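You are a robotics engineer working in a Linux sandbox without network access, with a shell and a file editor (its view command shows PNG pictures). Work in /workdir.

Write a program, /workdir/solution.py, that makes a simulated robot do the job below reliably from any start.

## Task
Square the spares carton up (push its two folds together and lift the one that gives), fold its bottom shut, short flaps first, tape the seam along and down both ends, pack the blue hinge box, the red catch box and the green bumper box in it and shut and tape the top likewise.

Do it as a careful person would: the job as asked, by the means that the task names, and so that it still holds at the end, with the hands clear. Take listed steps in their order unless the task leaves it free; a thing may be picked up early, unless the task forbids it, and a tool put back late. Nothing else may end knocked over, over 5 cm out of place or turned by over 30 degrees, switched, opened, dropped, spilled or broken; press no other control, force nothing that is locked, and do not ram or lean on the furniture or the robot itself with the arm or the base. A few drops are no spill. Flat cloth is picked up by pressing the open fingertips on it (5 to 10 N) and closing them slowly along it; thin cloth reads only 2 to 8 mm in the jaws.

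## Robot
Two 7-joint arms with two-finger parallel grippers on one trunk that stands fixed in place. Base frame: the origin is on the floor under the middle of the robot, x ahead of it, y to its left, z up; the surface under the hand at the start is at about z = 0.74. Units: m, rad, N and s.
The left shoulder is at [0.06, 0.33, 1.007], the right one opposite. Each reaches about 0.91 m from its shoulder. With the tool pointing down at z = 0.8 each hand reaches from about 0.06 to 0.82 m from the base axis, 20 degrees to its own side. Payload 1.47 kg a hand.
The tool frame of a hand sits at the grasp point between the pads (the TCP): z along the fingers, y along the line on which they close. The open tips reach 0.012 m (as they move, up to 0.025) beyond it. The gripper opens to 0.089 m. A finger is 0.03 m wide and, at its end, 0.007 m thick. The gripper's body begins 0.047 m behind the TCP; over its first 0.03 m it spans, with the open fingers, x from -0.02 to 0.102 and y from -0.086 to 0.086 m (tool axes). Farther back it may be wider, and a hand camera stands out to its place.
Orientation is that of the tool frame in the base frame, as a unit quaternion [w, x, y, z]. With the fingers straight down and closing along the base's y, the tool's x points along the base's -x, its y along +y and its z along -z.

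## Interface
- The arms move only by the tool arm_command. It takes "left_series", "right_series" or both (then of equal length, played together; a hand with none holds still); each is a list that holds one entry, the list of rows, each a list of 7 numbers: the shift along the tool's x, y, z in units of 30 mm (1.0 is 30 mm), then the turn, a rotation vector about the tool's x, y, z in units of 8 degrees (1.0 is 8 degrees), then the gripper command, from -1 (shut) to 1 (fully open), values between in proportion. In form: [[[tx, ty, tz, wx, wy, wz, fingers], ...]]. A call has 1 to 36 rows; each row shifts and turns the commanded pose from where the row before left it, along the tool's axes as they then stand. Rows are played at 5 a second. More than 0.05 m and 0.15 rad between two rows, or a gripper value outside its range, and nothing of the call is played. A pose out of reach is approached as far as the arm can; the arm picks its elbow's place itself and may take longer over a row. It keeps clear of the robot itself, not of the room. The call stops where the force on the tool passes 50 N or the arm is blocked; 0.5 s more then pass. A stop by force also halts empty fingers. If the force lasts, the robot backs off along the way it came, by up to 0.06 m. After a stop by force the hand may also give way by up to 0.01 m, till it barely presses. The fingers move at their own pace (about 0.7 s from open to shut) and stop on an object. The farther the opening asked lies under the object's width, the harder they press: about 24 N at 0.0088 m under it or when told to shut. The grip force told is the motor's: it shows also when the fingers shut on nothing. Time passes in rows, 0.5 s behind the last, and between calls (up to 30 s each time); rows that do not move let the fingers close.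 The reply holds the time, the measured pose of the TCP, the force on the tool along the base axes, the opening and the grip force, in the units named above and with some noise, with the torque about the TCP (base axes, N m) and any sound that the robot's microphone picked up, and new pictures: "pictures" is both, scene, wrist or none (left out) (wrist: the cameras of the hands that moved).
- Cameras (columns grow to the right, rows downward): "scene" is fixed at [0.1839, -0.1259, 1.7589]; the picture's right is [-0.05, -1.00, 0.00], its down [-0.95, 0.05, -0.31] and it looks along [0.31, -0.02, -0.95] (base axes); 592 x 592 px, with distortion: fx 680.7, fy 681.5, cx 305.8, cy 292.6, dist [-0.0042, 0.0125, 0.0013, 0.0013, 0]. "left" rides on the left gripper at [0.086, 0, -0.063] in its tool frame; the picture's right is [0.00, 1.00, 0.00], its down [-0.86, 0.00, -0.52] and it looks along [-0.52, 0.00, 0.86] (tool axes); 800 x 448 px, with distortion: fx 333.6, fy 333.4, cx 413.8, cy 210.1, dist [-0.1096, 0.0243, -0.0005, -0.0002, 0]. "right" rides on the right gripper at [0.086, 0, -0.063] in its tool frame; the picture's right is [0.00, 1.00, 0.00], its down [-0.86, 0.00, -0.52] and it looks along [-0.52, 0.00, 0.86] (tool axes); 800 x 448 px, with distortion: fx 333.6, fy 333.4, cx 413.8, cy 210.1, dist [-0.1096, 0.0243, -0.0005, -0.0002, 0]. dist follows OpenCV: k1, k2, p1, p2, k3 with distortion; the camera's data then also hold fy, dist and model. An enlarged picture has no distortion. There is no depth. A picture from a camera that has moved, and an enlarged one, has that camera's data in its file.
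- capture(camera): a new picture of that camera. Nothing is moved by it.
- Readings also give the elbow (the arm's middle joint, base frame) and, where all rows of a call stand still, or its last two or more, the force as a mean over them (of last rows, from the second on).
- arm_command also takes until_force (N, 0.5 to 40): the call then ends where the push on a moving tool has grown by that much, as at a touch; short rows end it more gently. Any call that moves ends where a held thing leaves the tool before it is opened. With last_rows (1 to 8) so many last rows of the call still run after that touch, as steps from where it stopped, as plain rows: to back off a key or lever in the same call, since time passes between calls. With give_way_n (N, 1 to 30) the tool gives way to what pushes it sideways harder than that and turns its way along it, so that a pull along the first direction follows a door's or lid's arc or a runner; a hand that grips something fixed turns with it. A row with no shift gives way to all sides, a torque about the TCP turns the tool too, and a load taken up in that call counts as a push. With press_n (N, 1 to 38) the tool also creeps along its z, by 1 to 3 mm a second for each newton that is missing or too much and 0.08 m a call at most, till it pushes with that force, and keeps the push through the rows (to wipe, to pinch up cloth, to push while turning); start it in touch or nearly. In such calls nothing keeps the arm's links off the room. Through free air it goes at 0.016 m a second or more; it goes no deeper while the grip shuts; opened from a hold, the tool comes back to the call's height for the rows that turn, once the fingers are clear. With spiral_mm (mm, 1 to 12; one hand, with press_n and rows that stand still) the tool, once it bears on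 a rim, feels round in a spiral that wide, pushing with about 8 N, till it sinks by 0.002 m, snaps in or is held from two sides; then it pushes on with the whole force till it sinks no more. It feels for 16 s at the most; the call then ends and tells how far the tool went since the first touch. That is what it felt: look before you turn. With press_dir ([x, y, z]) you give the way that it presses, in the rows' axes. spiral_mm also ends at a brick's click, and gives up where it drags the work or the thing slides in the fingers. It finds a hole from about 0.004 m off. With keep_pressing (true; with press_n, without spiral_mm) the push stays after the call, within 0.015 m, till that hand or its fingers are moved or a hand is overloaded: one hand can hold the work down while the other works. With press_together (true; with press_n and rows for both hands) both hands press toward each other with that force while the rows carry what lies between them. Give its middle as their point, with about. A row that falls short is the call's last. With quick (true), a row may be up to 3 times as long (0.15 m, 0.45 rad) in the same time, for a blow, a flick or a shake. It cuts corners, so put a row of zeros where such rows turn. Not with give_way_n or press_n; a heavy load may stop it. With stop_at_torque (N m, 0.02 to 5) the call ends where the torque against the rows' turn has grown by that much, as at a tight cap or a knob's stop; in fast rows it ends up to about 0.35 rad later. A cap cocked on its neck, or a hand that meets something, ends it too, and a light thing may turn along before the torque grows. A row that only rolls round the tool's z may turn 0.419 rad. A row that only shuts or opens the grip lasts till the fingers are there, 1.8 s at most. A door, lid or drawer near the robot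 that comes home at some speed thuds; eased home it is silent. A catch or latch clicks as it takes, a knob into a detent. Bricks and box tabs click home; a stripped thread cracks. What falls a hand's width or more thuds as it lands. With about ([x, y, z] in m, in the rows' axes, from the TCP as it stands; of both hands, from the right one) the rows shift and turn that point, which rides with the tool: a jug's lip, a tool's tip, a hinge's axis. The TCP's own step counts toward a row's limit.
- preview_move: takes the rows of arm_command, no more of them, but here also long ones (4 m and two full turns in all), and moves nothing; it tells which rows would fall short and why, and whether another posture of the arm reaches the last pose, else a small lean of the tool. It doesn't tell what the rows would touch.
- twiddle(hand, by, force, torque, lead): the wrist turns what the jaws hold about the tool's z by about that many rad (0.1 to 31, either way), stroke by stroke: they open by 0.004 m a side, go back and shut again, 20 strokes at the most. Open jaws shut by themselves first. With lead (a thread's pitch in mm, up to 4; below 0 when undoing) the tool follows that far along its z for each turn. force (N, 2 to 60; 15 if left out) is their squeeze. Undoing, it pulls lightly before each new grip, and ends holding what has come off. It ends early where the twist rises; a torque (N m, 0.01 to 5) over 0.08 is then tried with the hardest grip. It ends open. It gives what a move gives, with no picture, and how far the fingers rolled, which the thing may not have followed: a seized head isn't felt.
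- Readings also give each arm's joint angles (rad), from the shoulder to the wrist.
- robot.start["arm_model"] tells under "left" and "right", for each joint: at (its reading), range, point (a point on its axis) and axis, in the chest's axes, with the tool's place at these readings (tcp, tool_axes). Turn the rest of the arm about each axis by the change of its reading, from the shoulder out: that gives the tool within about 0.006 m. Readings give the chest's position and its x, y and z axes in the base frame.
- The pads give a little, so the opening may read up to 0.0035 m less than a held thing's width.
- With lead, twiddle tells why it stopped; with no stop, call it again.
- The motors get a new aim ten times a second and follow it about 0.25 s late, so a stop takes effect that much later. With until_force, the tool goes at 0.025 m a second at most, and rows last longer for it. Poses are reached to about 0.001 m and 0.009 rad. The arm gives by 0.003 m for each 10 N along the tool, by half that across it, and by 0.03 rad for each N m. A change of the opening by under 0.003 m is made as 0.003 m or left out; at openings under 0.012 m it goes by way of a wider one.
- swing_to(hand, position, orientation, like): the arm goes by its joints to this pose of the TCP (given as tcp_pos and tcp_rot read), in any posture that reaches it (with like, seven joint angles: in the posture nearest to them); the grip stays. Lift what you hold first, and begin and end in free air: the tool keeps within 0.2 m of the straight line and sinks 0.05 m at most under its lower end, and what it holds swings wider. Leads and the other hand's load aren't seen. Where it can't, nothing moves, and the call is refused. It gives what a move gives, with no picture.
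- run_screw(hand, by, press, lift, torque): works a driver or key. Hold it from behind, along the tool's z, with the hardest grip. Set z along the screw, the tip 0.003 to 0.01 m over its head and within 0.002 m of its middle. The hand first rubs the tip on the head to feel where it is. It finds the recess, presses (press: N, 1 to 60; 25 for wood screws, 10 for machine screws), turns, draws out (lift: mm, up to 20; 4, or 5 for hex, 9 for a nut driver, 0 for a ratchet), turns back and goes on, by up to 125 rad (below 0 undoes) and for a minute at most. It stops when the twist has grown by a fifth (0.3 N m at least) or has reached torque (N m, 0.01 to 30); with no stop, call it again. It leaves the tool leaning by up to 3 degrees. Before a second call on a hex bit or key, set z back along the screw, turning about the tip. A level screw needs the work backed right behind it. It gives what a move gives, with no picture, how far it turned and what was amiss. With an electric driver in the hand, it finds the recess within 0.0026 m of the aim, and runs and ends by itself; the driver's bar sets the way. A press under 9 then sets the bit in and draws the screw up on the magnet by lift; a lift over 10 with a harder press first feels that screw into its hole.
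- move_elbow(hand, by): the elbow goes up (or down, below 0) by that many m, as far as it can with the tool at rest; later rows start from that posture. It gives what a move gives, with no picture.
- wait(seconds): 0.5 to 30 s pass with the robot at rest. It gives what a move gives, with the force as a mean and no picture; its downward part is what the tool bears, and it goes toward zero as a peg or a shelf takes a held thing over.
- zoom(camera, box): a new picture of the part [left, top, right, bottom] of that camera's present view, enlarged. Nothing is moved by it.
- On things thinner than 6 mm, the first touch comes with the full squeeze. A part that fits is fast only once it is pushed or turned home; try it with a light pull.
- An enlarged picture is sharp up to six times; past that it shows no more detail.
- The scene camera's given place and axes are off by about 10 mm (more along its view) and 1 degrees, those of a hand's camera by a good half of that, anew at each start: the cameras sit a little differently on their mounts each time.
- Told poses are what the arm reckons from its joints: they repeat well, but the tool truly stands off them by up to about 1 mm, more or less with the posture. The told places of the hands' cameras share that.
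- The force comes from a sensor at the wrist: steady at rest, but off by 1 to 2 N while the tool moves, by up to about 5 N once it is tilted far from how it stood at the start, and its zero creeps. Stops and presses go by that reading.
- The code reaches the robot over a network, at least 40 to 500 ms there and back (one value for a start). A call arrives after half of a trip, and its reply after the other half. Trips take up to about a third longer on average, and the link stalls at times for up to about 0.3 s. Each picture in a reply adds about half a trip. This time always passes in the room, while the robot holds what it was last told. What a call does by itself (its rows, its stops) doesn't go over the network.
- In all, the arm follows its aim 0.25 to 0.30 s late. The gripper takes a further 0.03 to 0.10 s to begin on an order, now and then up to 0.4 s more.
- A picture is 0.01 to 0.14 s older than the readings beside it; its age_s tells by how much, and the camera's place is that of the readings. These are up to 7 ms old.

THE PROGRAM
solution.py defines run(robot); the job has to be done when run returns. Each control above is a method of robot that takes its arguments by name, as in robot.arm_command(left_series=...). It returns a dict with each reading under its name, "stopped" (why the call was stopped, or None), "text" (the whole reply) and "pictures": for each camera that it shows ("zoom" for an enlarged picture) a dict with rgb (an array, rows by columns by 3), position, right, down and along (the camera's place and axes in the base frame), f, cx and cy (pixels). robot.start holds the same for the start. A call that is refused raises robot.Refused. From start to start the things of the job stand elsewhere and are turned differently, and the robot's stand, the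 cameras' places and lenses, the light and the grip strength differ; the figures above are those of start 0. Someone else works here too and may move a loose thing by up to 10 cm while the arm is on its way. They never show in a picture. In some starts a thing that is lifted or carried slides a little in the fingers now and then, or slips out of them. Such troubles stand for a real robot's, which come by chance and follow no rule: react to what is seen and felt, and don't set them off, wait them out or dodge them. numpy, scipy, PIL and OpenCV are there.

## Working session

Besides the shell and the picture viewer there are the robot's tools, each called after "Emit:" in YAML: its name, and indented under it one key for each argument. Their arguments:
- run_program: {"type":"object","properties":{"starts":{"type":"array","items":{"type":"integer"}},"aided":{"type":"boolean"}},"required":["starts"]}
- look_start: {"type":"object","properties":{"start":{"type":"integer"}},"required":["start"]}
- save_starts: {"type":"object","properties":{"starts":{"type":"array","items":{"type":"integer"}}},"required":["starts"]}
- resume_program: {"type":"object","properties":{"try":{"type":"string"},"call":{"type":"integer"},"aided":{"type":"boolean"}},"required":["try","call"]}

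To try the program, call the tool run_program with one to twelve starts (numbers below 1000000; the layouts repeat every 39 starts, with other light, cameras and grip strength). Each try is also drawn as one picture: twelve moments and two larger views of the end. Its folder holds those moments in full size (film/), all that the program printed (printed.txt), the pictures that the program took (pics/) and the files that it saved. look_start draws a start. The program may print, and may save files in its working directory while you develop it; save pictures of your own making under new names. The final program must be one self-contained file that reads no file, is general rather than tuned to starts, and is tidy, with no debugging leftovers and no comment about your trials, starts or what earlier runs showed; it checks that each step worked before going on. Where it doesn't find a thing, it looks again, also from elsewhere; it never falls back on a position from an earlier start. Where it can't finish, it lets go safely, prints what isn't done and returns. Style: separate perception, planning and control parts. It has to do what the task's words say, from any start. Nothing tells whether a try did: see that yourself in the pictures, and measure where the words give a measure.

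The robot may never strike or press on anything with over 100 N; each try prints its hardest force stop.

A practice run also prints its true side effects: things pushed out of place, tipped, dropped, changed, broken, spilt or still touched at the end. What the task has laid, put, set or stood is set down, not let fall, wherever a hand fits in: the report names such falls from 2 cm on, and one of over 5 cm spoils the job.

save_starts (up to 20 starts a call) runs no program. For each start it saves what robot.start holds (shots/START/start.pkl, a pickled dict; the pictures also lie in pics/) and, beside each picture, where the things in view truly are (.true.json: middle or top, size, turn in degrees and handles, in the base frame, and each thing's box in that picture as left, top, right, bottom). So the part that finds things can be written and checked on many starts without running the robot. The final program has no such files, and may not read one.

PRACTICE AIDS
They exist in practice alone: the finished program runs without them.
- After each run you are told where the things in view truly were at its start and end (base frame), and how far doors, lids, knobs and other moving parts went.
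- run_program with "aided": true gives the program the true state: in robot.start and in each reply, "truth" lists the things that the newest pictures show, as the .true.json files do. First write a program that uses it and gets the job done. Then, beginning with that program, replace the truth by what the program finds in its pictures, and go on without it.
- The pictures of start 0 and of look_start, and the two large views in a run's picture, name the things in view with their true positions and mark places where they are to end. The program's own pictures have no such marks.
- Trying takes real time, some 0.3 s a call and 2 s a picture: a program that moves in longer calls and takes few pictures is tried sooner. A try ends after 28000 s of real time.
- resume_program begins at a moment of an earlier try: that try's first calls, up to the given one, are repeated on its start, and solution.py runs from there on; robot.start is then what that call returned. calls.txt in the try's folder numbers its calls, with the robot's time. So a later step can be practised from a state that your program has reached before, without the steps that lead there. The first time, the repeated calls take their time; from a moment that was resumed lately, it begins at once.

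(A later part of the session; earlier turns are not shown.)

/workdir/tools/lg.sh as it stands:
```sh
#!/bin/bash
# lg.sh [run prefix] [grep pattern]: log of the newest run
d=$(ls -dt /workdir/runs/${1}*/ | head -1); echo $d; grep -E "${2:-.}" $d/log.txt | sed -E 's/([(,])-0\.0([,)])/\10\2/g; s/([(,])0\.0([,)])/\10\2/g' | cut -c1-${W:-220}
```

Emit:
resume_program:
  try: "039_start1"
  call: 94
  aided: true

```text
start 1: the program ran to its end; ended at 258 s after 54 calls; force stops 0; side effects: spares carton back bottom is still touched; spares carton front bottom is still touched; picture: runs/040_start1/film.png
truly, at the start (base frame, m): spares carton middle [0.59, -0.112, 0.742], turned -78.0 degrees; blue hinge box middle [0.642, 0.242, 0.758], turned -125.0 degrees; spares carton inside top [0.546, -0.121, 0.813], turned -78.0 degrees; red catch box middle [0.759, 0.272, 0.759], turned 149.0 degrees; green bumper box middle [0.694, 0.061, 0.754], turned 129.0 degrees; spares carton back bottom flap middle [0.534, -0.267, 0.751], turned to 0.0 degrees (shut 90.0, open 0.0); spares carton front bottom flap middle [0.505, -0.13, 0.742], turned to 0.0 degrees (shut 90.0, open 0.0); spares carton left bottom flap middle [0.503, -0.099, 0.748], turned to 0.0 degrees (shut 90.0, open 0.0); spares carton back wall middle [0.618, -0.249, 0.751], turned to 178.0 degrees (shut 90.0, open 0.0); spares carton left wall middle [0.584, -0.083, 0.748], turned to 2.0 degrees (shut 90.0, open 0.0); spares carton left top flap middle [0.664, -0.066, 0.748], turned to 0.0 degrees (shut 90.0, open 0.0); spares carton back top flap middle [0.703, -0.231, 0.751], turned to 0.0 degrees (shut 90.0, open 0.0); spares carton front top flap middle [0.674, -0.094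, 0.742], turned to 0.0 degrees (shut 90.0, open 0.0)
truly, at the end (base frame, m): spares carton middle [0.4, -0.144, 0.861], turned -127.0 degrees; blue hinge box middle [0.646, 0.311, 0.758], turned -170.0 degrees; spares carton inside top [0.457, -0.188, 0.905], turned -127.0 degrees; red catch box middle [0.759, 0.272, 0.759], turned 149.0 degrees; green bumper box middle [0.526, 0.31, 0.754], turned -170.0 degrees; spares carton back bottom flap middle [0.487, -0.21, 0.917], turned to 79.6 degrees (shut 90.0, open 0.0); spares carton front bottom flap middle [0.415, -0.155, 0.942], turned to 31.1 degrees (shut 90.0, open 0.0); spares carton back wall middle [0.514, -0.231, 0.86], turned to 89.9 degrees (shut 90.0, open 0.0); spares carton left bottom flap middle [0.498, -0.135, 0.908], turned to 89.0 degrees (shut 90.0, open 0.0); spares carton right bottom flap middle [0.417, -0.24, 0.908], turned to 88.9 degrees (shut 90.0, open 0.0); spares carton left wall middle [0.519, -0.106, 0.861], turned to 90.1 degrees (shut 90.0, open 0.0); spares carton right wall middle [0.395, -0.268, 0.861], turned to 90.1 degrees (shut 90.0, open 0.0); spares carton front top flap middle [0.397, -0.142, 0.775], turned to -3.1 degrees (shut 90.0, open 0.0); spares carton back top flap middle [0.507, -0.225, 0.775], turned to 12.6 degrees (shut 90.0, open 0.0); spares carton left top flap middle [0.518, -0.106, 0.778], turned to 0.0 degrees (shut 90.0, open 0.0); spares carton right top flap middle [0.394, -0.267, 0.778], turned to -0.0 degrees (shut 90.0, open 0.0)
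truly, parts that move: spares carton back bottom flap turns from 90 (shut) to 0 (open) degrees: 0 at the start, 0 to 79.6 on the way, 79.6 at the end; spares carton front bottom flap turns from 90 (shut) to 0 (open) degrees: 0 at the start, 0 to 31.1 on the way, 31.1 at the end; spares carton left bottom flap turns from 90 (shut) to 0 (open) degrees: 0 at the start, 0 to 141.5 on the way, 89 at the end; spares carton back wall turns from 90 (shut) to 0 (open) degrees: 178 at the start, 45 to 178 on the way, 89.9 at the end; spares carton left wall turns from 90 (shut) to 0 (open) degrees: 2 at the start, 2 to 135 on the way, 90.1 at the end; spares carton left top flap turns from 90 (shut) to 0 (open) degrees: 0 at the start, 0 to 0 on the way, 0 at the end; spares carton back top flap turns from 90 (shut) to 0 (open) degrees: 0 at the start, 0 to 12.6 on the way, 12.6 at the end; spares carton front top flap turns from 90 (shut) to 0 (open) degrees: 0 at the start, -3.1 to 0.9 on the way, -3.1 at the end
```

```bash
cd /workdir; tools/lg.sh | head -90
```

```text
/workdir/runs/040_start1/
==== step 1 squaring the carton @94
-- square_carton @94
-- bend_past_square @94
[95] 154s x10 |l F(-0.8,0.1,-0.8) |r F(0.3,0,-0.1)
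[96] 157s x12 |l F(-0.6,0.2,-0.6) |r F(0.5,-0.1,-0.3)
[97] 158s x2 |l F(-0.6,0.1,-0.3) |r F(0.4,-0.1,-0.1)
[98] 159s x2 |l F(-1.0,-0.2,-0.4) |r F(0,-0.2,-0.1) e(1,1,0)
[99] 160s x2 |l F(-0.6,0.1,-0.7) |r F(0.3,-0.5,-0.4)
[100] 161s x2 |l F(-0.4,0.5,-0.5) |r F(0.3,-0.4,0)
[101] 162s x2 |l F(-1.0,0.3,0.2) |r F(1.2,0,-0.2)
[102] 164s x2 |l F(-3.1,0.2,0.7) |r F(2.0,-0.3,-0.1)
[103] 165s x2 |l F(-3.2,0.4,0.9) |r F(2.1,-0.3,0)
[104] 166s x2 |l F(-1.8,-0.2,2.2) |r F(1.2,-0.2,-0.5)
[105] 167s x2 |l F(-3.1,-0.5,2.3) |r F(2.2,-0.5,-0.1)
[106] 168s x2 |l F(-3.2,-0.6,2.3) |r F(3.6,-0.5,0.7)
[107] 170s x9 |l F(-4.1,-1.2,2.1) e(-2,0,1) |r F(3.0,-0.6,-0.3)
[108] 173s x9 |l F(-2.9,-0.2,2.7) e(-1,1,2) |r F(4.2,0.1,0.9) e(2,0,1)
[109] 175s x7 |l F(-3.0,0.3,0.8) e(-2,1,0) |r F(4.2,0.1,3.3) e(0,1,3) g70.4
[110] 176s x3 |r F(3.1,0.4,4.3) e(0,1,3) g68.8
[111] 178s x6 |l F(-0.9,-0.1,-0.8) |r F(2.4,-0.4,4.9) g68.0
[112] 180s x5 |r F(1.3,-0.5,8.4) e(-2,1,5) g68.0
[113] 181s x5 |r F(-3.7,0.1,11.1) e(-5,1,8) r(0.6,1.0,0.2) g68.4
[114] 183s x5 |r F(1.2,-0.3,1.0) e(-0,-0,3) !! stopped in row 5 (right hand): the held thing left the tool
[115] 184s x1 |r F(-0.3,-1.0,4.7) e(-1,0,3)
[116] 188s wait |r F(0.3,-1.2,4.7)
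[117] 191s x15 |r F(0.6,0.7,1.8)
[118] 193s x4 |l F(-0.2,0.2,-0.9) |r F(-0.1,-0.8,-0.5)
[119] 196s x12 |l F(-0.4,0.5,-0.1) e(0,2,-1) |r F(0.5,-0.6,-0.3)
  >> carton lying (0.5318,-0.0510) h-115.0 a87.1 (0,0,0,0,0,0,0,0)
==== step 2 standing it bottom up @121
-- stand_bottom_up @121
-- carry bottom up (0.4400,-0.1800) h-127.0 a90.0 (0,0,0,0,0,0,0,0) -68 22 @121
[122] 202s x20 |l F(-0.8,0.1,-0.5) |r F(-1.2,-0.3,-0.1)
[123] 204s x7 |l F(-1.2,0.3,-0.7) |r F(-0.8,-0.2,-0.1) e(1,-1,-1)
[124] 206s x4 |l F(-1.1,0.3,-0.9) |r F(-1.1,0,0.1)
[125] 207s x3 |l F(-4.7,0,-0.5) e(-3,1,-0) |r F(3.5,-0.1,0.8) e(2,-1,-0)
[126] 208s x2 |l F(-10.1,0.1,-0.4) e(-8,1,-0) |r F(8.5,-0.5,-0.3) e(4,-0,-1)
[127] 209s x2 |l F(-11.1,-0.1,-0.1) e(-9,1,-1) |r F(8.8,-0.4,-0.3) e(4,-0,-0)
[128] 216s x32 |l F(-10.5,2.1,-0.8) e(-7,2,-1) |r F(10.1,-2.5,-0.3) e(4,1,-0)
[129] 218s x6 |l F(-3.3,0.5,-1.3) e(-9,2,9) |r F(2.6,-1.3,0) e(3,0,9) !! stopped in row 5 (right hand): touch
[130] 219s x5 |l F(-0.9,-0.3,-1.2) |r F(0,-0.5,-0.2)
[131] 221s x5 |l F(-0.8,-0.2,-1.4) |r F(0.1,-0.4,0.1)
[132] 225s x14 |l F(-0.7,0.3,-0.4) e(2,1,1) |r F(0.5,-0.2,-0.5)
  >> carton bottom up (0.4419,-0.1787) h-126.8 a89.9 (0,0,0,0,0,-0,0,0)
==== step 3 folding the bottom's short flaps @134
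-- fold_short_flaps @134
[135] 228s x12 |l F(0,0.2,-0.3) |r F(0,0.3,-0.2) e(1,1,-2)
[136] 230s x4 |l F(-0.4,0.3,-0.6) |r F(-0.1,-0.4,-0.3)
[137] 235s x24 |l F(1.0,0.5,2.5) e(3,-0,2) |r F(-1.9,0.7,2.5) e(-2,-1,2)
[138] 238s wait
[139] 240s x7 |l F(-0.1,0.2,-0.5) |r F(0.2,0,-0.4) e(-1,-0,1)
[140] 241s x3 |l F(-0.4,0,-0.3) |r F(0.4,-0.2,-0.2)
[141] 245s x12 |l F(-0.2,0.3,-0.2) |r F(0.4,-0.5,-0.4)
  >> carton bottom up (0.4422,-0.1760) h-127.2 a89.5 (0,85,0,81,1,-0,0,0)
==== step 4 folding the bottom's long flaps @143
-- fold_long_flaps @143
[144] 250s x17 |l F(-0.3,0.5,-0.1) |r F(2.2,-0.9,-0.9)
[145] 251s x4 |l F(-0.1,0.2,-0.2) |r F(2.1,-0.6,-1.1)
[146] 254s x10 |l F(-0.8,-6.9,-0.1) e(0,-3,-1) |r F(1.8,6.4,-0.8) e(1,4,1)
[147] 256s x7 |l F(-6.7,-37.3,21.0) e(2,-12,10) |r F(-1.0,37.7,10.4) e(4,24,12) r(2.8,0.5,-1.5)
[148] 258s x7 |l F(-0.2,-2.3,5.0) e(0,-0,4) |r F(1.7,-0.9,6.0) e(-1,-0,3)
FINISHED
end @148 cpu 3
```

```bash
cd /workdir; ls prog tools runs | head -100; wc -l prog/*.py
```

```text
prog:
dev.py
p0_base.py
p2_planning.py
p3_control.py
p4_job.py

runs:
003_start1
004_start1
005_start9
006_start1
007_start1
008_start1
009_start1
010_start1
011_start1
012_start9
013_start9
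014_start9
015_start9
016_start9
017_start1
018_start1
019_start1
020_start1
021_start1
022_start1
023_start1
024_start1
025_start1
026_start1
027_start1
028_start1
029_start1
030_start1
031_start1
032_start1
033_start1
034_start1
035_start1
036_start1
037_start1
038_start0
039_start1
040_start1

tools:
b.sh
g.py
hand.py
inhand.py
k0.py
l.sh
lg.sh
m.py
mk.py
opt1.py
rect.py
s.sh
t1.py
t2.py
t3.py
  141 prog/dev.py
  228 prog/p0_base.py
  357 prog/p2_planning.py
  179 prog/p3_control.py
  379 prog/p4_job.py
 1284 total
```

```bash
cd /workdir; cat prog/p0_base.py prog/p2_planning.py
```

```text
"""Squares a flat carton up, shuts and tapes its bottom, packs three boxes and shuts and tapes its top.

The parts of this file: geometry and the shapes of things, perception (the two hand cameras),
planning (poses and paths), control (the arms), and the job itself.
"""
import math
import re
from dataclasses import dataclass, field, replace
from math import cos, pi, radians as rad, sin

import cv2
import numpy as np
from scipy.spatial.transform import Rotation


class Failure(Exception):
    """A step could not be done."""


# ======================================================================================
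# Geometry
# ======================================================================================

X, Y, Z = np.eye(3)
HANDS = ("left", "right")
SIDE = {"left": -1, "right": 1}  # the end or side of the carton at which each hand works
TABLE = 0.74


def norm(v):
    return float(np.linalg.norm(v))


def unit(v):
    return np.asarray(v, float) / norm(v)


def level(heading):
    """The horizontal unit vector with this heading."""
    return np.array([cos(heading), sin(heading), 0.0])


def on_table(xy, height=0.0):
    return np.array([xy[0], xy[1], TABLE + height])


def wrap(angle, period=2 * pi):
    return (angle + period / 2) % period - period / 2


def rotation(vector):
    return cv2.Rodrigues(np.asarray(vector, float))[0]


def rotation_vector(matrix):
    return Rotation.from_matrix(matrix).as_rotvec()


def frame(z, x):
    """Axes with this z, and with x as near as can be to the one given."""
    z = unit(z)
    x = unit(x - z * (x @ z))
    return np.column_stack([x, np.cross(z, x), z])


def leaning(ahead, lean, camera=None):
    """Axes of a hand that points down, its tips leading toward `ahead`; the camera trails unless told."""
    return frame(ahead * sin(lean) - Z * cos(lean), -ahead if camera is None else camera)


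@dataclass(frozen=True)
class Pose:
    """Place and axes of a TCP, and the opening of the jaws (None: as they are)."""
    p: np.ndarray
    R: np.ndarray
    gap: float = None

    def moved(self, shift):
        return replace(self, p=self.p + shift)

    def backed(self, distance):
        return self.moved(-self.R[:, 2] * distance)

    def at_height(self, z):
        return self.moved(Z * (z - self.p[2]))

    def opened(self, gap):
        return replace(self, gap=gap)


# ======================================================================================
# Shapes of the hand and of the things
# ======================================================================================

OPEN, SHUT = 0.0887, 0.0
FINGER_HALF_WIDTH = 0.0155
FINGER_THICKNESS = 0.0075
CAMERA_PLACE = np.array([0.086, 0.0, -0.063])
CAMERA_PITCH = rad(31)


def tip_reach(gap):
    """How far the fingertips stand beyond the TCP; they swing on links as the jaws open."""
    return math.sqrt(0.055 ** 2 - (gap / 2 - 0.0082) ** 2) - 0.030


def fingertips_at(point, axes, gap, x=0.0, y=0.0):
    """The pose that puts the spot (x, y) of the plane of the fingertips at `point`."""
    return Pose(point - axes @ [x, y, tip_reach(gap)], axes, gap)


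@dataclass(frozen=True)
class Block:
    """A cuboid: its middle, its axes as columns and its half sizes."""
    middle: np.ndarray
    axes: np.ndarray
    half: np.ndarray


CARD = 0.0035
LENGTH, WIDTH = 0.200, 0.140  # inside the carton
LONG_WALL, SHORT_WALL = 0.101, 0.094  # heights, from crease to crease
FLAP = 0.071
FLAP_INSET = 0.004
LYING, BOTTOM_UP, UPRIGHT = "lying", "bottom up", "upright"
LONG_FLAPS, SHORT_FLAPS = {"left": 0, "right": 2}, {"left": 3, "right": 1}  # the walls, by the hand that folds them


@dataclass(frozen=True)
class Carton:
    """The carton. `xy` is its axis when it stands, and the middle of its lowest wall when it lies.

    `corner` is the angle at its folds (near 0: flat). `flaps` holds the angles (0: open, pi/2: shut)
    of the four flaps at its upper end, or the end left of `heading` when it lies, then of the other four.
    """
    stance: str
    xy: np.ndarray
    heading: float
    corner: float = pi / 2
    flaps: np.ndarray = field(default_factory=lambda: np.zeros(8))

    @property
    def along(self):
        return level(self.heading)

    @property
    def across(self):
        return level(self.heading + pi / 2)

    @property
    def middle(self):
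        if self.stance == LYING:
            slant = self.along * cos(self.corner) + Z * sin(self.corner)
            return on_table(self.xy, CARD) + slant * WIDTH / 2
        return on_table(self.xy, LONG_WALL / 2 + (FLAP if self.stance == BOTTOM_UP else CARD / 2))

    @property
    def top(self):
        """The middle of the upper face of the standing carton, once that is shut."""
        return self.middle + Z * (LONG_WALL + CARD) / 2

    def parameters(self):
        return np.r_[self.xy, self.heading, self.corner, self.flaps]

    def with_parameters(self, v):
        return replace(self, xy=v[:2], heading=v[2], corner=v[3], flaps=v[4:])

    def walls(self):
        """The four walls, with axes that run round the carton, outward and toward its upper end."""
        along = self.along
        inward, axis = (Z, self.across) if self.stance == LYING else (self.across, Z)
        slant = along * cos(self.corner) + inward * sin(self.corner)
        end = along * sin(self.corner) - inward * cos(self.corner)
        return [Block(self.middle + offset + outward * CARD / 2, np.column_stack([run, outward, axis]),
                      np.array([length, CARD, height]) / 2)
                for offset, run, outward, length, height in ((-slant * WIDTH / 2, along, -inward, LENGTH, LONG_WALL),
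                                                             (along * LENGTH / 2, slant, end, WIDTH, SHORT_WALL),
                                                             (slant * WIDTH / 2, along, inward, LENGTH, LONG_WALL),
                                                             (-along * LENGTH / 2, slant, -end, WIDTH, SHORT_WALL))]

    def blocks(self):
        walls = self.walls()
        return walls + [flap_of(wall, angle, end) for end, angles in ((1, self.flaps[:4]), (-1, self.flaps[4:]))
                        for wall, angle in zip(walls, angles)]


def flap_of(wall, angle, end=1):
    """The flap at one end of a wall, with axes along its crease, out of its face and toward its free edge."""
    run, outward, axis = wall.axes.T
    way, face = end * axis * cos(angle) - outward * sin(angle), outward * cos(angle) + end * axis * sin(angle)
    return Block(wall.middle + end * axis * wall.half[2] + way * FLAP / 2, np.column_stack([run, face, way]),
                 np.array([wall.half[0] - FLAP_INSET, CARD / 2, FLAP / 2]))


BOX_SIZES = {"blue": (0.095, 0.052, 0.036), "red": (0.075, 0.048, 0.038), "green": (0.060, 0.040, 0.028)}


@dataclass(frozen=True)
class Box:
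    """A box on the table; `size` is its length (along `heading`), width and height as it lies."""
    colour: str
    xy: np.ndarray
    heading: float
    size: tuple

    def parameters(self):
        return np.r_[self.xy, self.heading]

    def with_parameters(self, v):
        return replace(self, xy=v[:2], heading=v[2])

    def blocks(self):
        return [Block(on_table(self.xy, self.size[2] / 2), rotation(Z * self.heading), np.array(self.size) / 2)]


# The tape gun's own axes: x from the handle to the nose, z along the roller, origin in its middle.
GUN_HALF_THICKNESS = 0.029
GUN_ROLLER = np.array([0.1415, -0.0505, 0.0])
GUN_GRIP = np.array([-0.058, -0.017, 0.003])
GUN_HANDLE_WIDTH = 0.022
ROLLER_RADIUS = 0.012


@dataclass(frozen=True)
class Gun:
    """The tape gun as it lies on its side."""
    xy: np.ndarray
    heading: float


# ======================================================================================
# Planning: the arms' kinematics
# ======================================================================================

USUAL_POSTURE = np.array([0.0, 0.3, 0.0, 1.6, 0.0, 1.2, 0.0])


class ArmModel:
    """Tells which poses an arm reaches, and which way round its wrist has to turn to get there."""

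    def __init__(self, start, hand):
        data = start["arm_model"][hand]
        origin, chest = np.array(start["chest position"]), np.array(start["chest axes"])
        self.zero = np.array(data["at"])
        self.low, self.high = np.array(data["range"]).T
        self.points = origin + np.array(data["point"]) @ chest
        self.axes = np.array([unit(axis) for axis in data["axis"]]) @ chest
        x, _, z = np.array(data["tool_axes"]) @ chest
        self.tool = Pose(origin + np.array(data["tcp"]) @ chest, frame(z, x))
        self.shoulder = self.points[0]

    def chain(self, joints):
        """The tool's pose, and a point on each joint's axis and that axis."""
        turn, shift = np.eye(3), np.zeros(3)
        points, axes = np.empty((7, 3)), np.empty((7, 3))
        for i, angle in enumerate(joints - self.zero):
            points[i], axes[i] = turn @ self.points[i] + shift, turn @ self.axes[i]
            step = rotation(axes[i] * angle)
            turn, shift = step @ turn, step @ (shift - points[i]) + points[i]
        return Pose(turn @ self.tool.p + shift, turn @ self.tool.R), points, axes

    def solve(self, goal, joints, rounds=50):
        """The joint angles for `goal` that are found from `joints`, elbow high, and the error that is left."""
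        for i in range(rounds):
            tool, points, axes = self.chain(joints)
            error = np.r_[goal.p - tool.p, 0.3 * rotation_vector(goal.R @ tool.R.T)]
            jacobian = np.vstack([np.cross(axes, tool.p - points).T, 0.3 * axes.T])
            inverse = jacobian.T @ np.linalg.inv(jacobian @ jacobian.T + 1e-4 * np.eye(6))
            step = inverse @ error * min(1.0, 0.1 / (norm(error) + 1e-9))
            if i < 0.7 * rounds:
                wish = np.maximum(0, self.low + 0.4 - joints) - np.maximum(0, joints - self.high + 0.4)
                wish[:3] += 0.5 * np.cross(axes[:3], points[3] - points[:3])[:, 2]
                step += wish - inverse @ jacobian @ wish
            joints = np.clip(joints + step * min(1.0, 0.4 / (abs(step).max() + 1e-9)), self.low, self.high)
        return joints, norm(error)

    def posture(self, goal, near=USUAL_POSTURE):
        """The best joint angles for `goal` near the given ones, and the error that is left."""
        def cost(solution):
            joints, error = solution
            leeway = min(0.3, (joints - self.low).min(), (self.high - joints).min())
            return 1000 * error + abs(joints - near) @ [1, 1, 1, 1, 0.7, 0.5, 0.2] - 5 * leeway
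        return min((self.solve(goal, np.r_[near[:4], np.clip(near[4] + roll, -3, 3), near[5], twist])
                    for roll in (0, 1.5, -1.5) for twist in (-2, 0, 2)), key=cost)

    def reaches(self, goal, leeway=0.025):
        """Whether `goal` is in reach, with some length of arm and some turn of the joints to spare."""
        joints, error = self.posture(goal.moved(unit(goal.p - self.shoulder) * leeway))
        return error < 1e-3 and min((joints - self.low).min(), (self.high - joints).min()) > 0.15

    def transit(self, joints, start, goal):
        """Rows along the straight line to `goal`, turned as the joints would turn the tool."""
        change = self.posture(goal, joints)[0] - joints
        count = 2
        while True:
            shares = np.arange(1, count) / count
            rows = [Pose(start.p + (goal.p - start.p) * s, self.chain(joints + change * s)[0].R, goal.gap)
                    for s in shares] + [goal]
            turns = [norm(rotation_vector(a.R.T @ b.R)) for a, b in zip([start] + rows, rows)]
            if norm(goal.p - start.p) / count < 0.045 and max(turns) < 0.14:
                return rows
            if count > 100:
                return None
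            count += 1 + count // 6


# ======================================================================================
# Planning: where the work is done, and where to look from
# ======================================================================================

# The carton's places: at each of them both arms reach all that they have to do there.
FLAT_CORNER = rad(2)
FOR_SQUARING = Carton(LYING, np.array([0.53, -0.03]), rad(-115), FLAT_CORNER)
FOR_TURNING = Carton(LYING, np.array([0.50, -0.06]), rad(-102))
FOR_TAPING = Carton(BOTTOM_UP, np.array([0.44, -0.18]), rad(-127))
LOOK_BEARING = {"left": rad(75), "right": rad(-60)}


def look_pose(target, bearing, out, up):
    """The pose whose camera, `out` from the target toward `bearing` and `up` above it, looks at it."""
    axes = leaning(-level(bearing), math.atan2(out, up) - CAMERA_PITCH)
    return Pose(target + level(bearing) * out + Z * up - axes @ CAMERA_PLACE, axes, OPEN)


def looks_at(target, turn=0.0, out=0.27, up=0.33):
    """Poses for both hands to look at something from either side; `turn` brings them round toward the robot."""
    return {hand: look_pose(target, LOOK_BEARING[hand] - SIDE[hand] * turn, out, up) for hand in HANDS}


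def overviews(ahead):
    """Poses from which the two cameras see the table from above, `ahead` of the robot."""
    return {hand: look_pose(on_table([ahead, y]), 0.0, 0.0, 0.48) for hand, y in (("left", 0.18), ("right", -0.33))}


# ======================================================================================
# Planning: the carton
# ======================================================================================

SQUEEZE_GAP, CLAMP_GAP, STRADDLE_GAP = 0.05, 0.06, 0.065
CLAMP_SLOPE = rad(35)


def drag_path(carton, goal):
    """Each hand's waypoints for sliding the flat carton to `goal` under its shut fingertips."""
    turn = wrap(goal.heading - carton.heading)
    skew = -pi / 2 - turn / 2 - carton.heading  # keeps the hands side by side all the way
    spread = 1 / max(abs(cos(skew)) / 0.14, abs(sin(skew)) / 0.10)
    stages = [(carton.middle, carton.heading)]
    stages += [(goal.middle, carton.heading + turn * s) for s in np.linspace(0, 1, 2 + int(abs(turn) / rad(10)))]
    paths = {}
    for hand in HANDS:
        axes = leaning(level(SIDE[hand] * rad(25)), rad(22), level(-SIDE[hand] * rad(20)))
        paths[hand] = [fingertips_at(middle + level(heading + skew) * SIDE[hand] * spread + Z * 0.012, axes, SHUT)
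                       for middle, heading in stages]
    return paths


def at_fold(carton, hand, lean, distance=0.0):
    """The hand behind its fold of the lying carton, the heels of its fingertips on the table.

    The lean sets how high the leading edges of the fingertips are.
    """
    inward = -SIDE[hand] * carton.along
    fold = on_table(carton.xy) - inward * (LENGTH / 2 + (WIDTH if hand == "right" else 0.0))
    edge = fold - inward * distance + Z * 2 * FINGER_HALF_WIDTH * sin(lean)
    return fingertips_at(edge, leaning(inward, lean), SQUEEZE_GAP, x=-FINGER_HALF_WIDTH)


def lifted_fold(carton, corner):
    """Where the fold that gives is when the carton has opened to the angle `corner`."""
    return on_table(carton.xy, CARD) + carton.along * (LENGTH / 2 + WIDTH * cos(corner)) + Z * WIDTH * sin(corner)


def lift_path(carton, touching, squeeze, corners):
    """Each hand's waypoints, from the poses where they touch the folds; `squeeze` eases as the carton opens."""
    paths = {hand: [] for hand in HANDS}
    for corner in corners:
        share = np.interp(corner, np.radians([4, 7, 10, 15, 25, 40]), [1.0, 0.9, 0.73, 0.45, 0.23, 0.08])
        below_fold = np.interp(corner, np.radians([25, 50]), [0.0, 0.004])
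        rise = lifted_fold(carton, corner) - lifted_fold(carton, FLAT_CORNER) - Z * below_fold
        paths["left"].append(touching["left"].moved(carton.along * squeeze * share))
        paths["right"].append(touching["right"].moved(rise - carton.along * squeeze * share))
    return paths


def backstop(carton, corner):
    """The left hand at the foot of its end wall, leaning back so that the wall can come over."""
    lean, lift = rad(35), 0.002
    height = 2 * FINGER_HALF_WIDTH * sin(lean) + lift
    inward = min(0.013, (height * cos(corner) - CARD) / sin(corner)) if corner > rad(45) else 0.013
    return at_fold(carton, "left", lean, -inward).moved(Z * lift)


def straddle(carton, corner, pressing):
    """The right hand astride the lifted fold: one finger behind the end wall, the other over the upper wall."""
    lean = rad(25)
    axes = leaning(-carton.along, lean, carton.across)
    depth = STRADDLE_GAP * sin(lean) + pressing
    tip = (lifted_fold(carton, corner) + (carton.along + Z) * CARD
           - Z * depth - carton.along * depth * min(math.tan(lean), 1 / math.tan(corner)))
    return fingertips_at(tip, axes, STRADDLE_GAP, y=math.copysign(STRADDLE_GAP / 2, axes[:, 1] @ carton.along))


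def clamp(middle, heading, roll, spread=0.0):
    """Both hands with their fingertips on the end walls, or `spread` away; they turn the carton by `roll`."""
    up = Z * cos(roll) + level(heading + pi / 2) * sin(roll)
    poses = {}
    for hand in HANDS:
        outward = SIDE[hand] * level(heading)
        axes = frame(-outward * cos(CLAMP_SLOPE) - up * sin(CLAMP_SLOPE), -up)
        poses[hand] = fingertips_at(middle + outward * (LENGTH / 2 + CARD + spread), axes, CLAMP_GAP,
                                    x=-FINGER_HALF_WIDTH)
    return poses


def carry_path(carton, goal, rolls, spread):
    """Each hand's waypoints for taking the clamped carton to just above `goal`, rolling from one angle to the other."""
    turn = wrap(goal.heading - carton.heading)
    height = 0.16 if rolls[0] != rolls[1] else carton.middle[2] - TABLE + 0.015
    stages = [clamp(on_table(carton.xy + (goal.xy - carton.xy) * s, height), carton.heading + turn * s,
                    rolls[0] + (rolls[1] - rolls[0]) * s, spread) for s in np.linspace(0, 1, 13)]
    return together(stages + [clamp(goal.middle + Z * 0.008, goal.heading, rolls[1], spread)])


def on_flap(wall, angle, radius, axes):
    """Shut fingertips on the outer face of a wall's upper flap, `radius` from the crease."""
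    flap = flap_of(wall, angle)
    _, face, way = flap.axes.T
    clear = CARD / 2 + FINGER_HALF_WIDTH * abs(face @ axes[:, 0]) + FINGER_THICKNESS * abs(face @ axes[:, 1])
    return fingertips_at(flap.middle + way * (radius - FLAP / 2) + face * clear, axes, SHUT)


def on_short_flaps(carton, angle):
    walls = {hand: carton.walls()[i] for hand, i in SHORT_FLAPS.items()}
    return {hand: on_flap(wall, angle, 0.052, leaning(-wall.axes[:, 1], rad(20))) for hand, wall in walls.items()}


def on_long_flaps(carton, angle):
    """The fingertips creep toward the creases as the flaps go down, which leaves the seam free for the gun."""
    radius = np.interp(angle, np.radians([50, 90]), [0.05, 0.022])
    walls = {hand: carton.walls()[i] for hand, i in LONG_FLAPS.items()}
    return {hand: on_flap(wall, angle, radius, leaning(-wall.axes[:, 1], rad(40), -carton.along))
            for hand, wall in walls.items()}


def together(stages):
    """Each hand's path through a list of poses for both."""
    return {hand: [stage[hand] for stage in stages] for hand in stages[0]}


def shifted(poses, shift):
    return {hand: pose.moved(shift) for hand, pose in poses.items()}


# ======================================================================================
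# Planning: the tape gun
# ======================================================================================

# The hand in the gun's axes. It leans so that the handle rests against its body and the gun cannot droop.
GUN_HOLD = Pose(GUN_GRIP, leaning(X, rad(47), X))


def gun_grasp(gun, hold=GUN_HOLD):
    axes = rotation(Z * gun.heading)
    return Pose(on_table(gun.xy, GUN_HALF_THICKNESS) + axes @ hold.p, axes @ hold.R)


def carrying_pose(gun):
    """The hand's pose with the gun hanging nose down, between its place and the carton."""
    axes = frame(FOR_TAPING.across, -Z)
    return Pose(np.array([0.45, (gun.xy[1] - 0.35) / 2, 1.08]), axes @ GUN_HOLD.R)


def taping_pose(carton, hold, along, up, tilt, across=0.0):
    """The hand's pose with the roller `along` the seam and `up` from its middle; the handle leads by `tilt`."""
    nose = -Z * cos(tilt) - carton.along * sin(tilt)
    axes = frame(carton.across, nose)
    roller = carton.top + carton.along * along + carton.across * across + Z * up
    return Pose(roller + axes @ (hold.p - GUN_ROLLER), axes @ hold.R)


# ======================================================================================
# Planning: the boxes
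# ======================================================================================

GRIP_DEPTH = 0.013
PACKING_LEAN = rad(10)  # keeps the camera clear of the carton's side
FINGER_ROOM = 0.008
HOVER = 0.10  # the height above a grasp from which the hand takes a last look
# Where each box goes along the carton, and how far the hand rolls to keep its knuckles off the end wall.
PACKING = {"blue": (-0.067, rad(26)), "red": (0.069, rad(-26)), "green": (0.002, 0.0)}


@dataclass(frozen=True)
class Grasp:
    """A way to take a box: the hand, the turn of its camera from the box's length, and its lean."""
    hand: str
    turn: float
    lean: float

    def width(self, box):
        return box.size[1 if abs(sin(self.turn)) < 0.5 else 0]

    def pose(self, box):
        ahead = level(box.heading + self.turn)
        tips = on_table(box.xy, box.size[2] - GRIP_DEPTH)
        pose = fingertips_at(tips, leaning(ahead, self.lean, ahead), self.width(box))
        return pose.opened(min(self.width(box) + 2 * FINGER_ROOM, OPEN))


def distance_to_box(point, box):
    offset = abs(rotation(Z * box.heading)[:2, :2].T @ (point[:2] - box.xy))
    return norm(np.maximum(offset - np.array(box.size[:2]) / 2, 0))


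def finger_clearance(grasp, box, others):
    """How near the open fingers come to the other boxes."""
    pose = grasp.pose(box)
    ahead = level(box.heading + grasp.turn)
    corners = [on_table(box.xy) + pose.R[:, 1] * side * (pose.gap / 2 + 0.02) + ahead * x
               for side in (-1, 1) for x in (FINGER_HALF_WIDTH, 0.0, -FINGER_HALF_WIDTH - 0.03 * sin(grasp.lean))]
    return min((distance_to_box(corner, other) for corner in corners for other in others), default=1.0)


def choose_grasp(box, others, models, hands, leans, turns=(0.0, pi, pi / 2, -pi / 2)):
    """The most upright grasp that is in reach and has room for the fingers, or None."""
    def awkwardness(grasp):
        outward = unit(on_table(box.xy) - on_table(models[grasp.hand].shoulder))
        return grasp.lean + 0.1 * hands.index(grasp.hand) - 0.1 * level(box.heading + grasp.turn) @ outward
    for grasp in sorted((Grasp(hand, turn, lean) for hand in hands for turn in turns for lean in leans), key=awkwardness):
        if grasp.width(box) < OPEN - 0.01 and finger_clearance(grasp, box, others) > 0.003 and all(
                models[grasp.hand].reaches(pose) for pose in (grasp.pose(box), grasp.pose(box).moved(Z * HOVER))):
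            return grasp
    return None


def packing_grasp(box, others, models):
    return choose_grasp(box, others, models, ("left",), [PACKING_LEAN], (0.0, pi))


def moving_grasp(box, others, models):
    return choose_grasp(box, others, models, HANDS, np.radians([10, 25, 40]))


def in_the_way(box, carton):
    """Whether the box lies where the carton is to be slid and squared, or where the left hand works at it."""
    goal = FOR_SQUARING
    start = carton.middle if carton.stance == LYING and carton.corner < rad(15) else goal.middle
    discs = [(start + (goal.middle - start) * s, 0.222) for s in np.linspace(0, 1, 8)]
    discs += [(goal.middle - goal.along * distance, 0.065) for distance in (0.20, 0.25, 0.30)]
    return any(distance_to_box(middle, box) < radius for middle, radius in discs)


def parking(box, grasp, others, carton, models):
    """The box at the nearest free place beside the work, where the left hand can take it later; or None."""
    places = [replace(box, xy=np.array([x, y]), heading=rad(10) - grasp.turn)
              for x in np.arange(0.39, 0.70, 0.015) for y in np.arange(0.15, 0.311, 0.02)]
    for place in sorted(places, key=lambda place: norm(place.xy - box.xy) - 2 * place.xy[1]):
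        if (not in_the_way(place, carton) and all(norm(place.xy - other.xy) > 0.115 for other in others)
                and models[grasp.hand].reaches(grasp.pose(place))):
            return place
    return None


def pull_path(box, hand, models):
    """Where shut fingertips press on a far box, and where they draw it to."""
    outward = unit(on_table(box.xy) - on_table(models[hand].shoulder))
    start = fingertips_at(on_table(box.xy, box.size[2]) + outward * 0.004, leaning(outward, rad(50), outward), SHUT,
                          x=-FINGER_HALF_WIDTH)
    return start, start.moved(-outward * 0.15)


def packing_pose(carton, grasp, box):
    """The hand's pose when the box that it holds meets the carton's floor."""
    along, roll = PACKING[box.colour]
    placed = replace(box, xy=carton.xy + carton.along[:2] * along, heading=carton.heading + pi / 2 - grasp.turn)
    pose = grasp.pose(placed).moved(Z * 2 * CARD)
    edge = on_table(placed.xy, 2 * CARD) + carton.along * math.copysign(box.size[1] / 2, roll)
    turn = rotation(carton.across * roll)
    return Pose(edge + turn @ (pose.p - edge), turn @ pose.R)


def splaying_pose(carton):
    """The hand in the open carton, its knuckles just above the creases of the long flaps."""
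    return Pose(carton.top - Z * 0.033, leaning(carton.along, 0.0))
```

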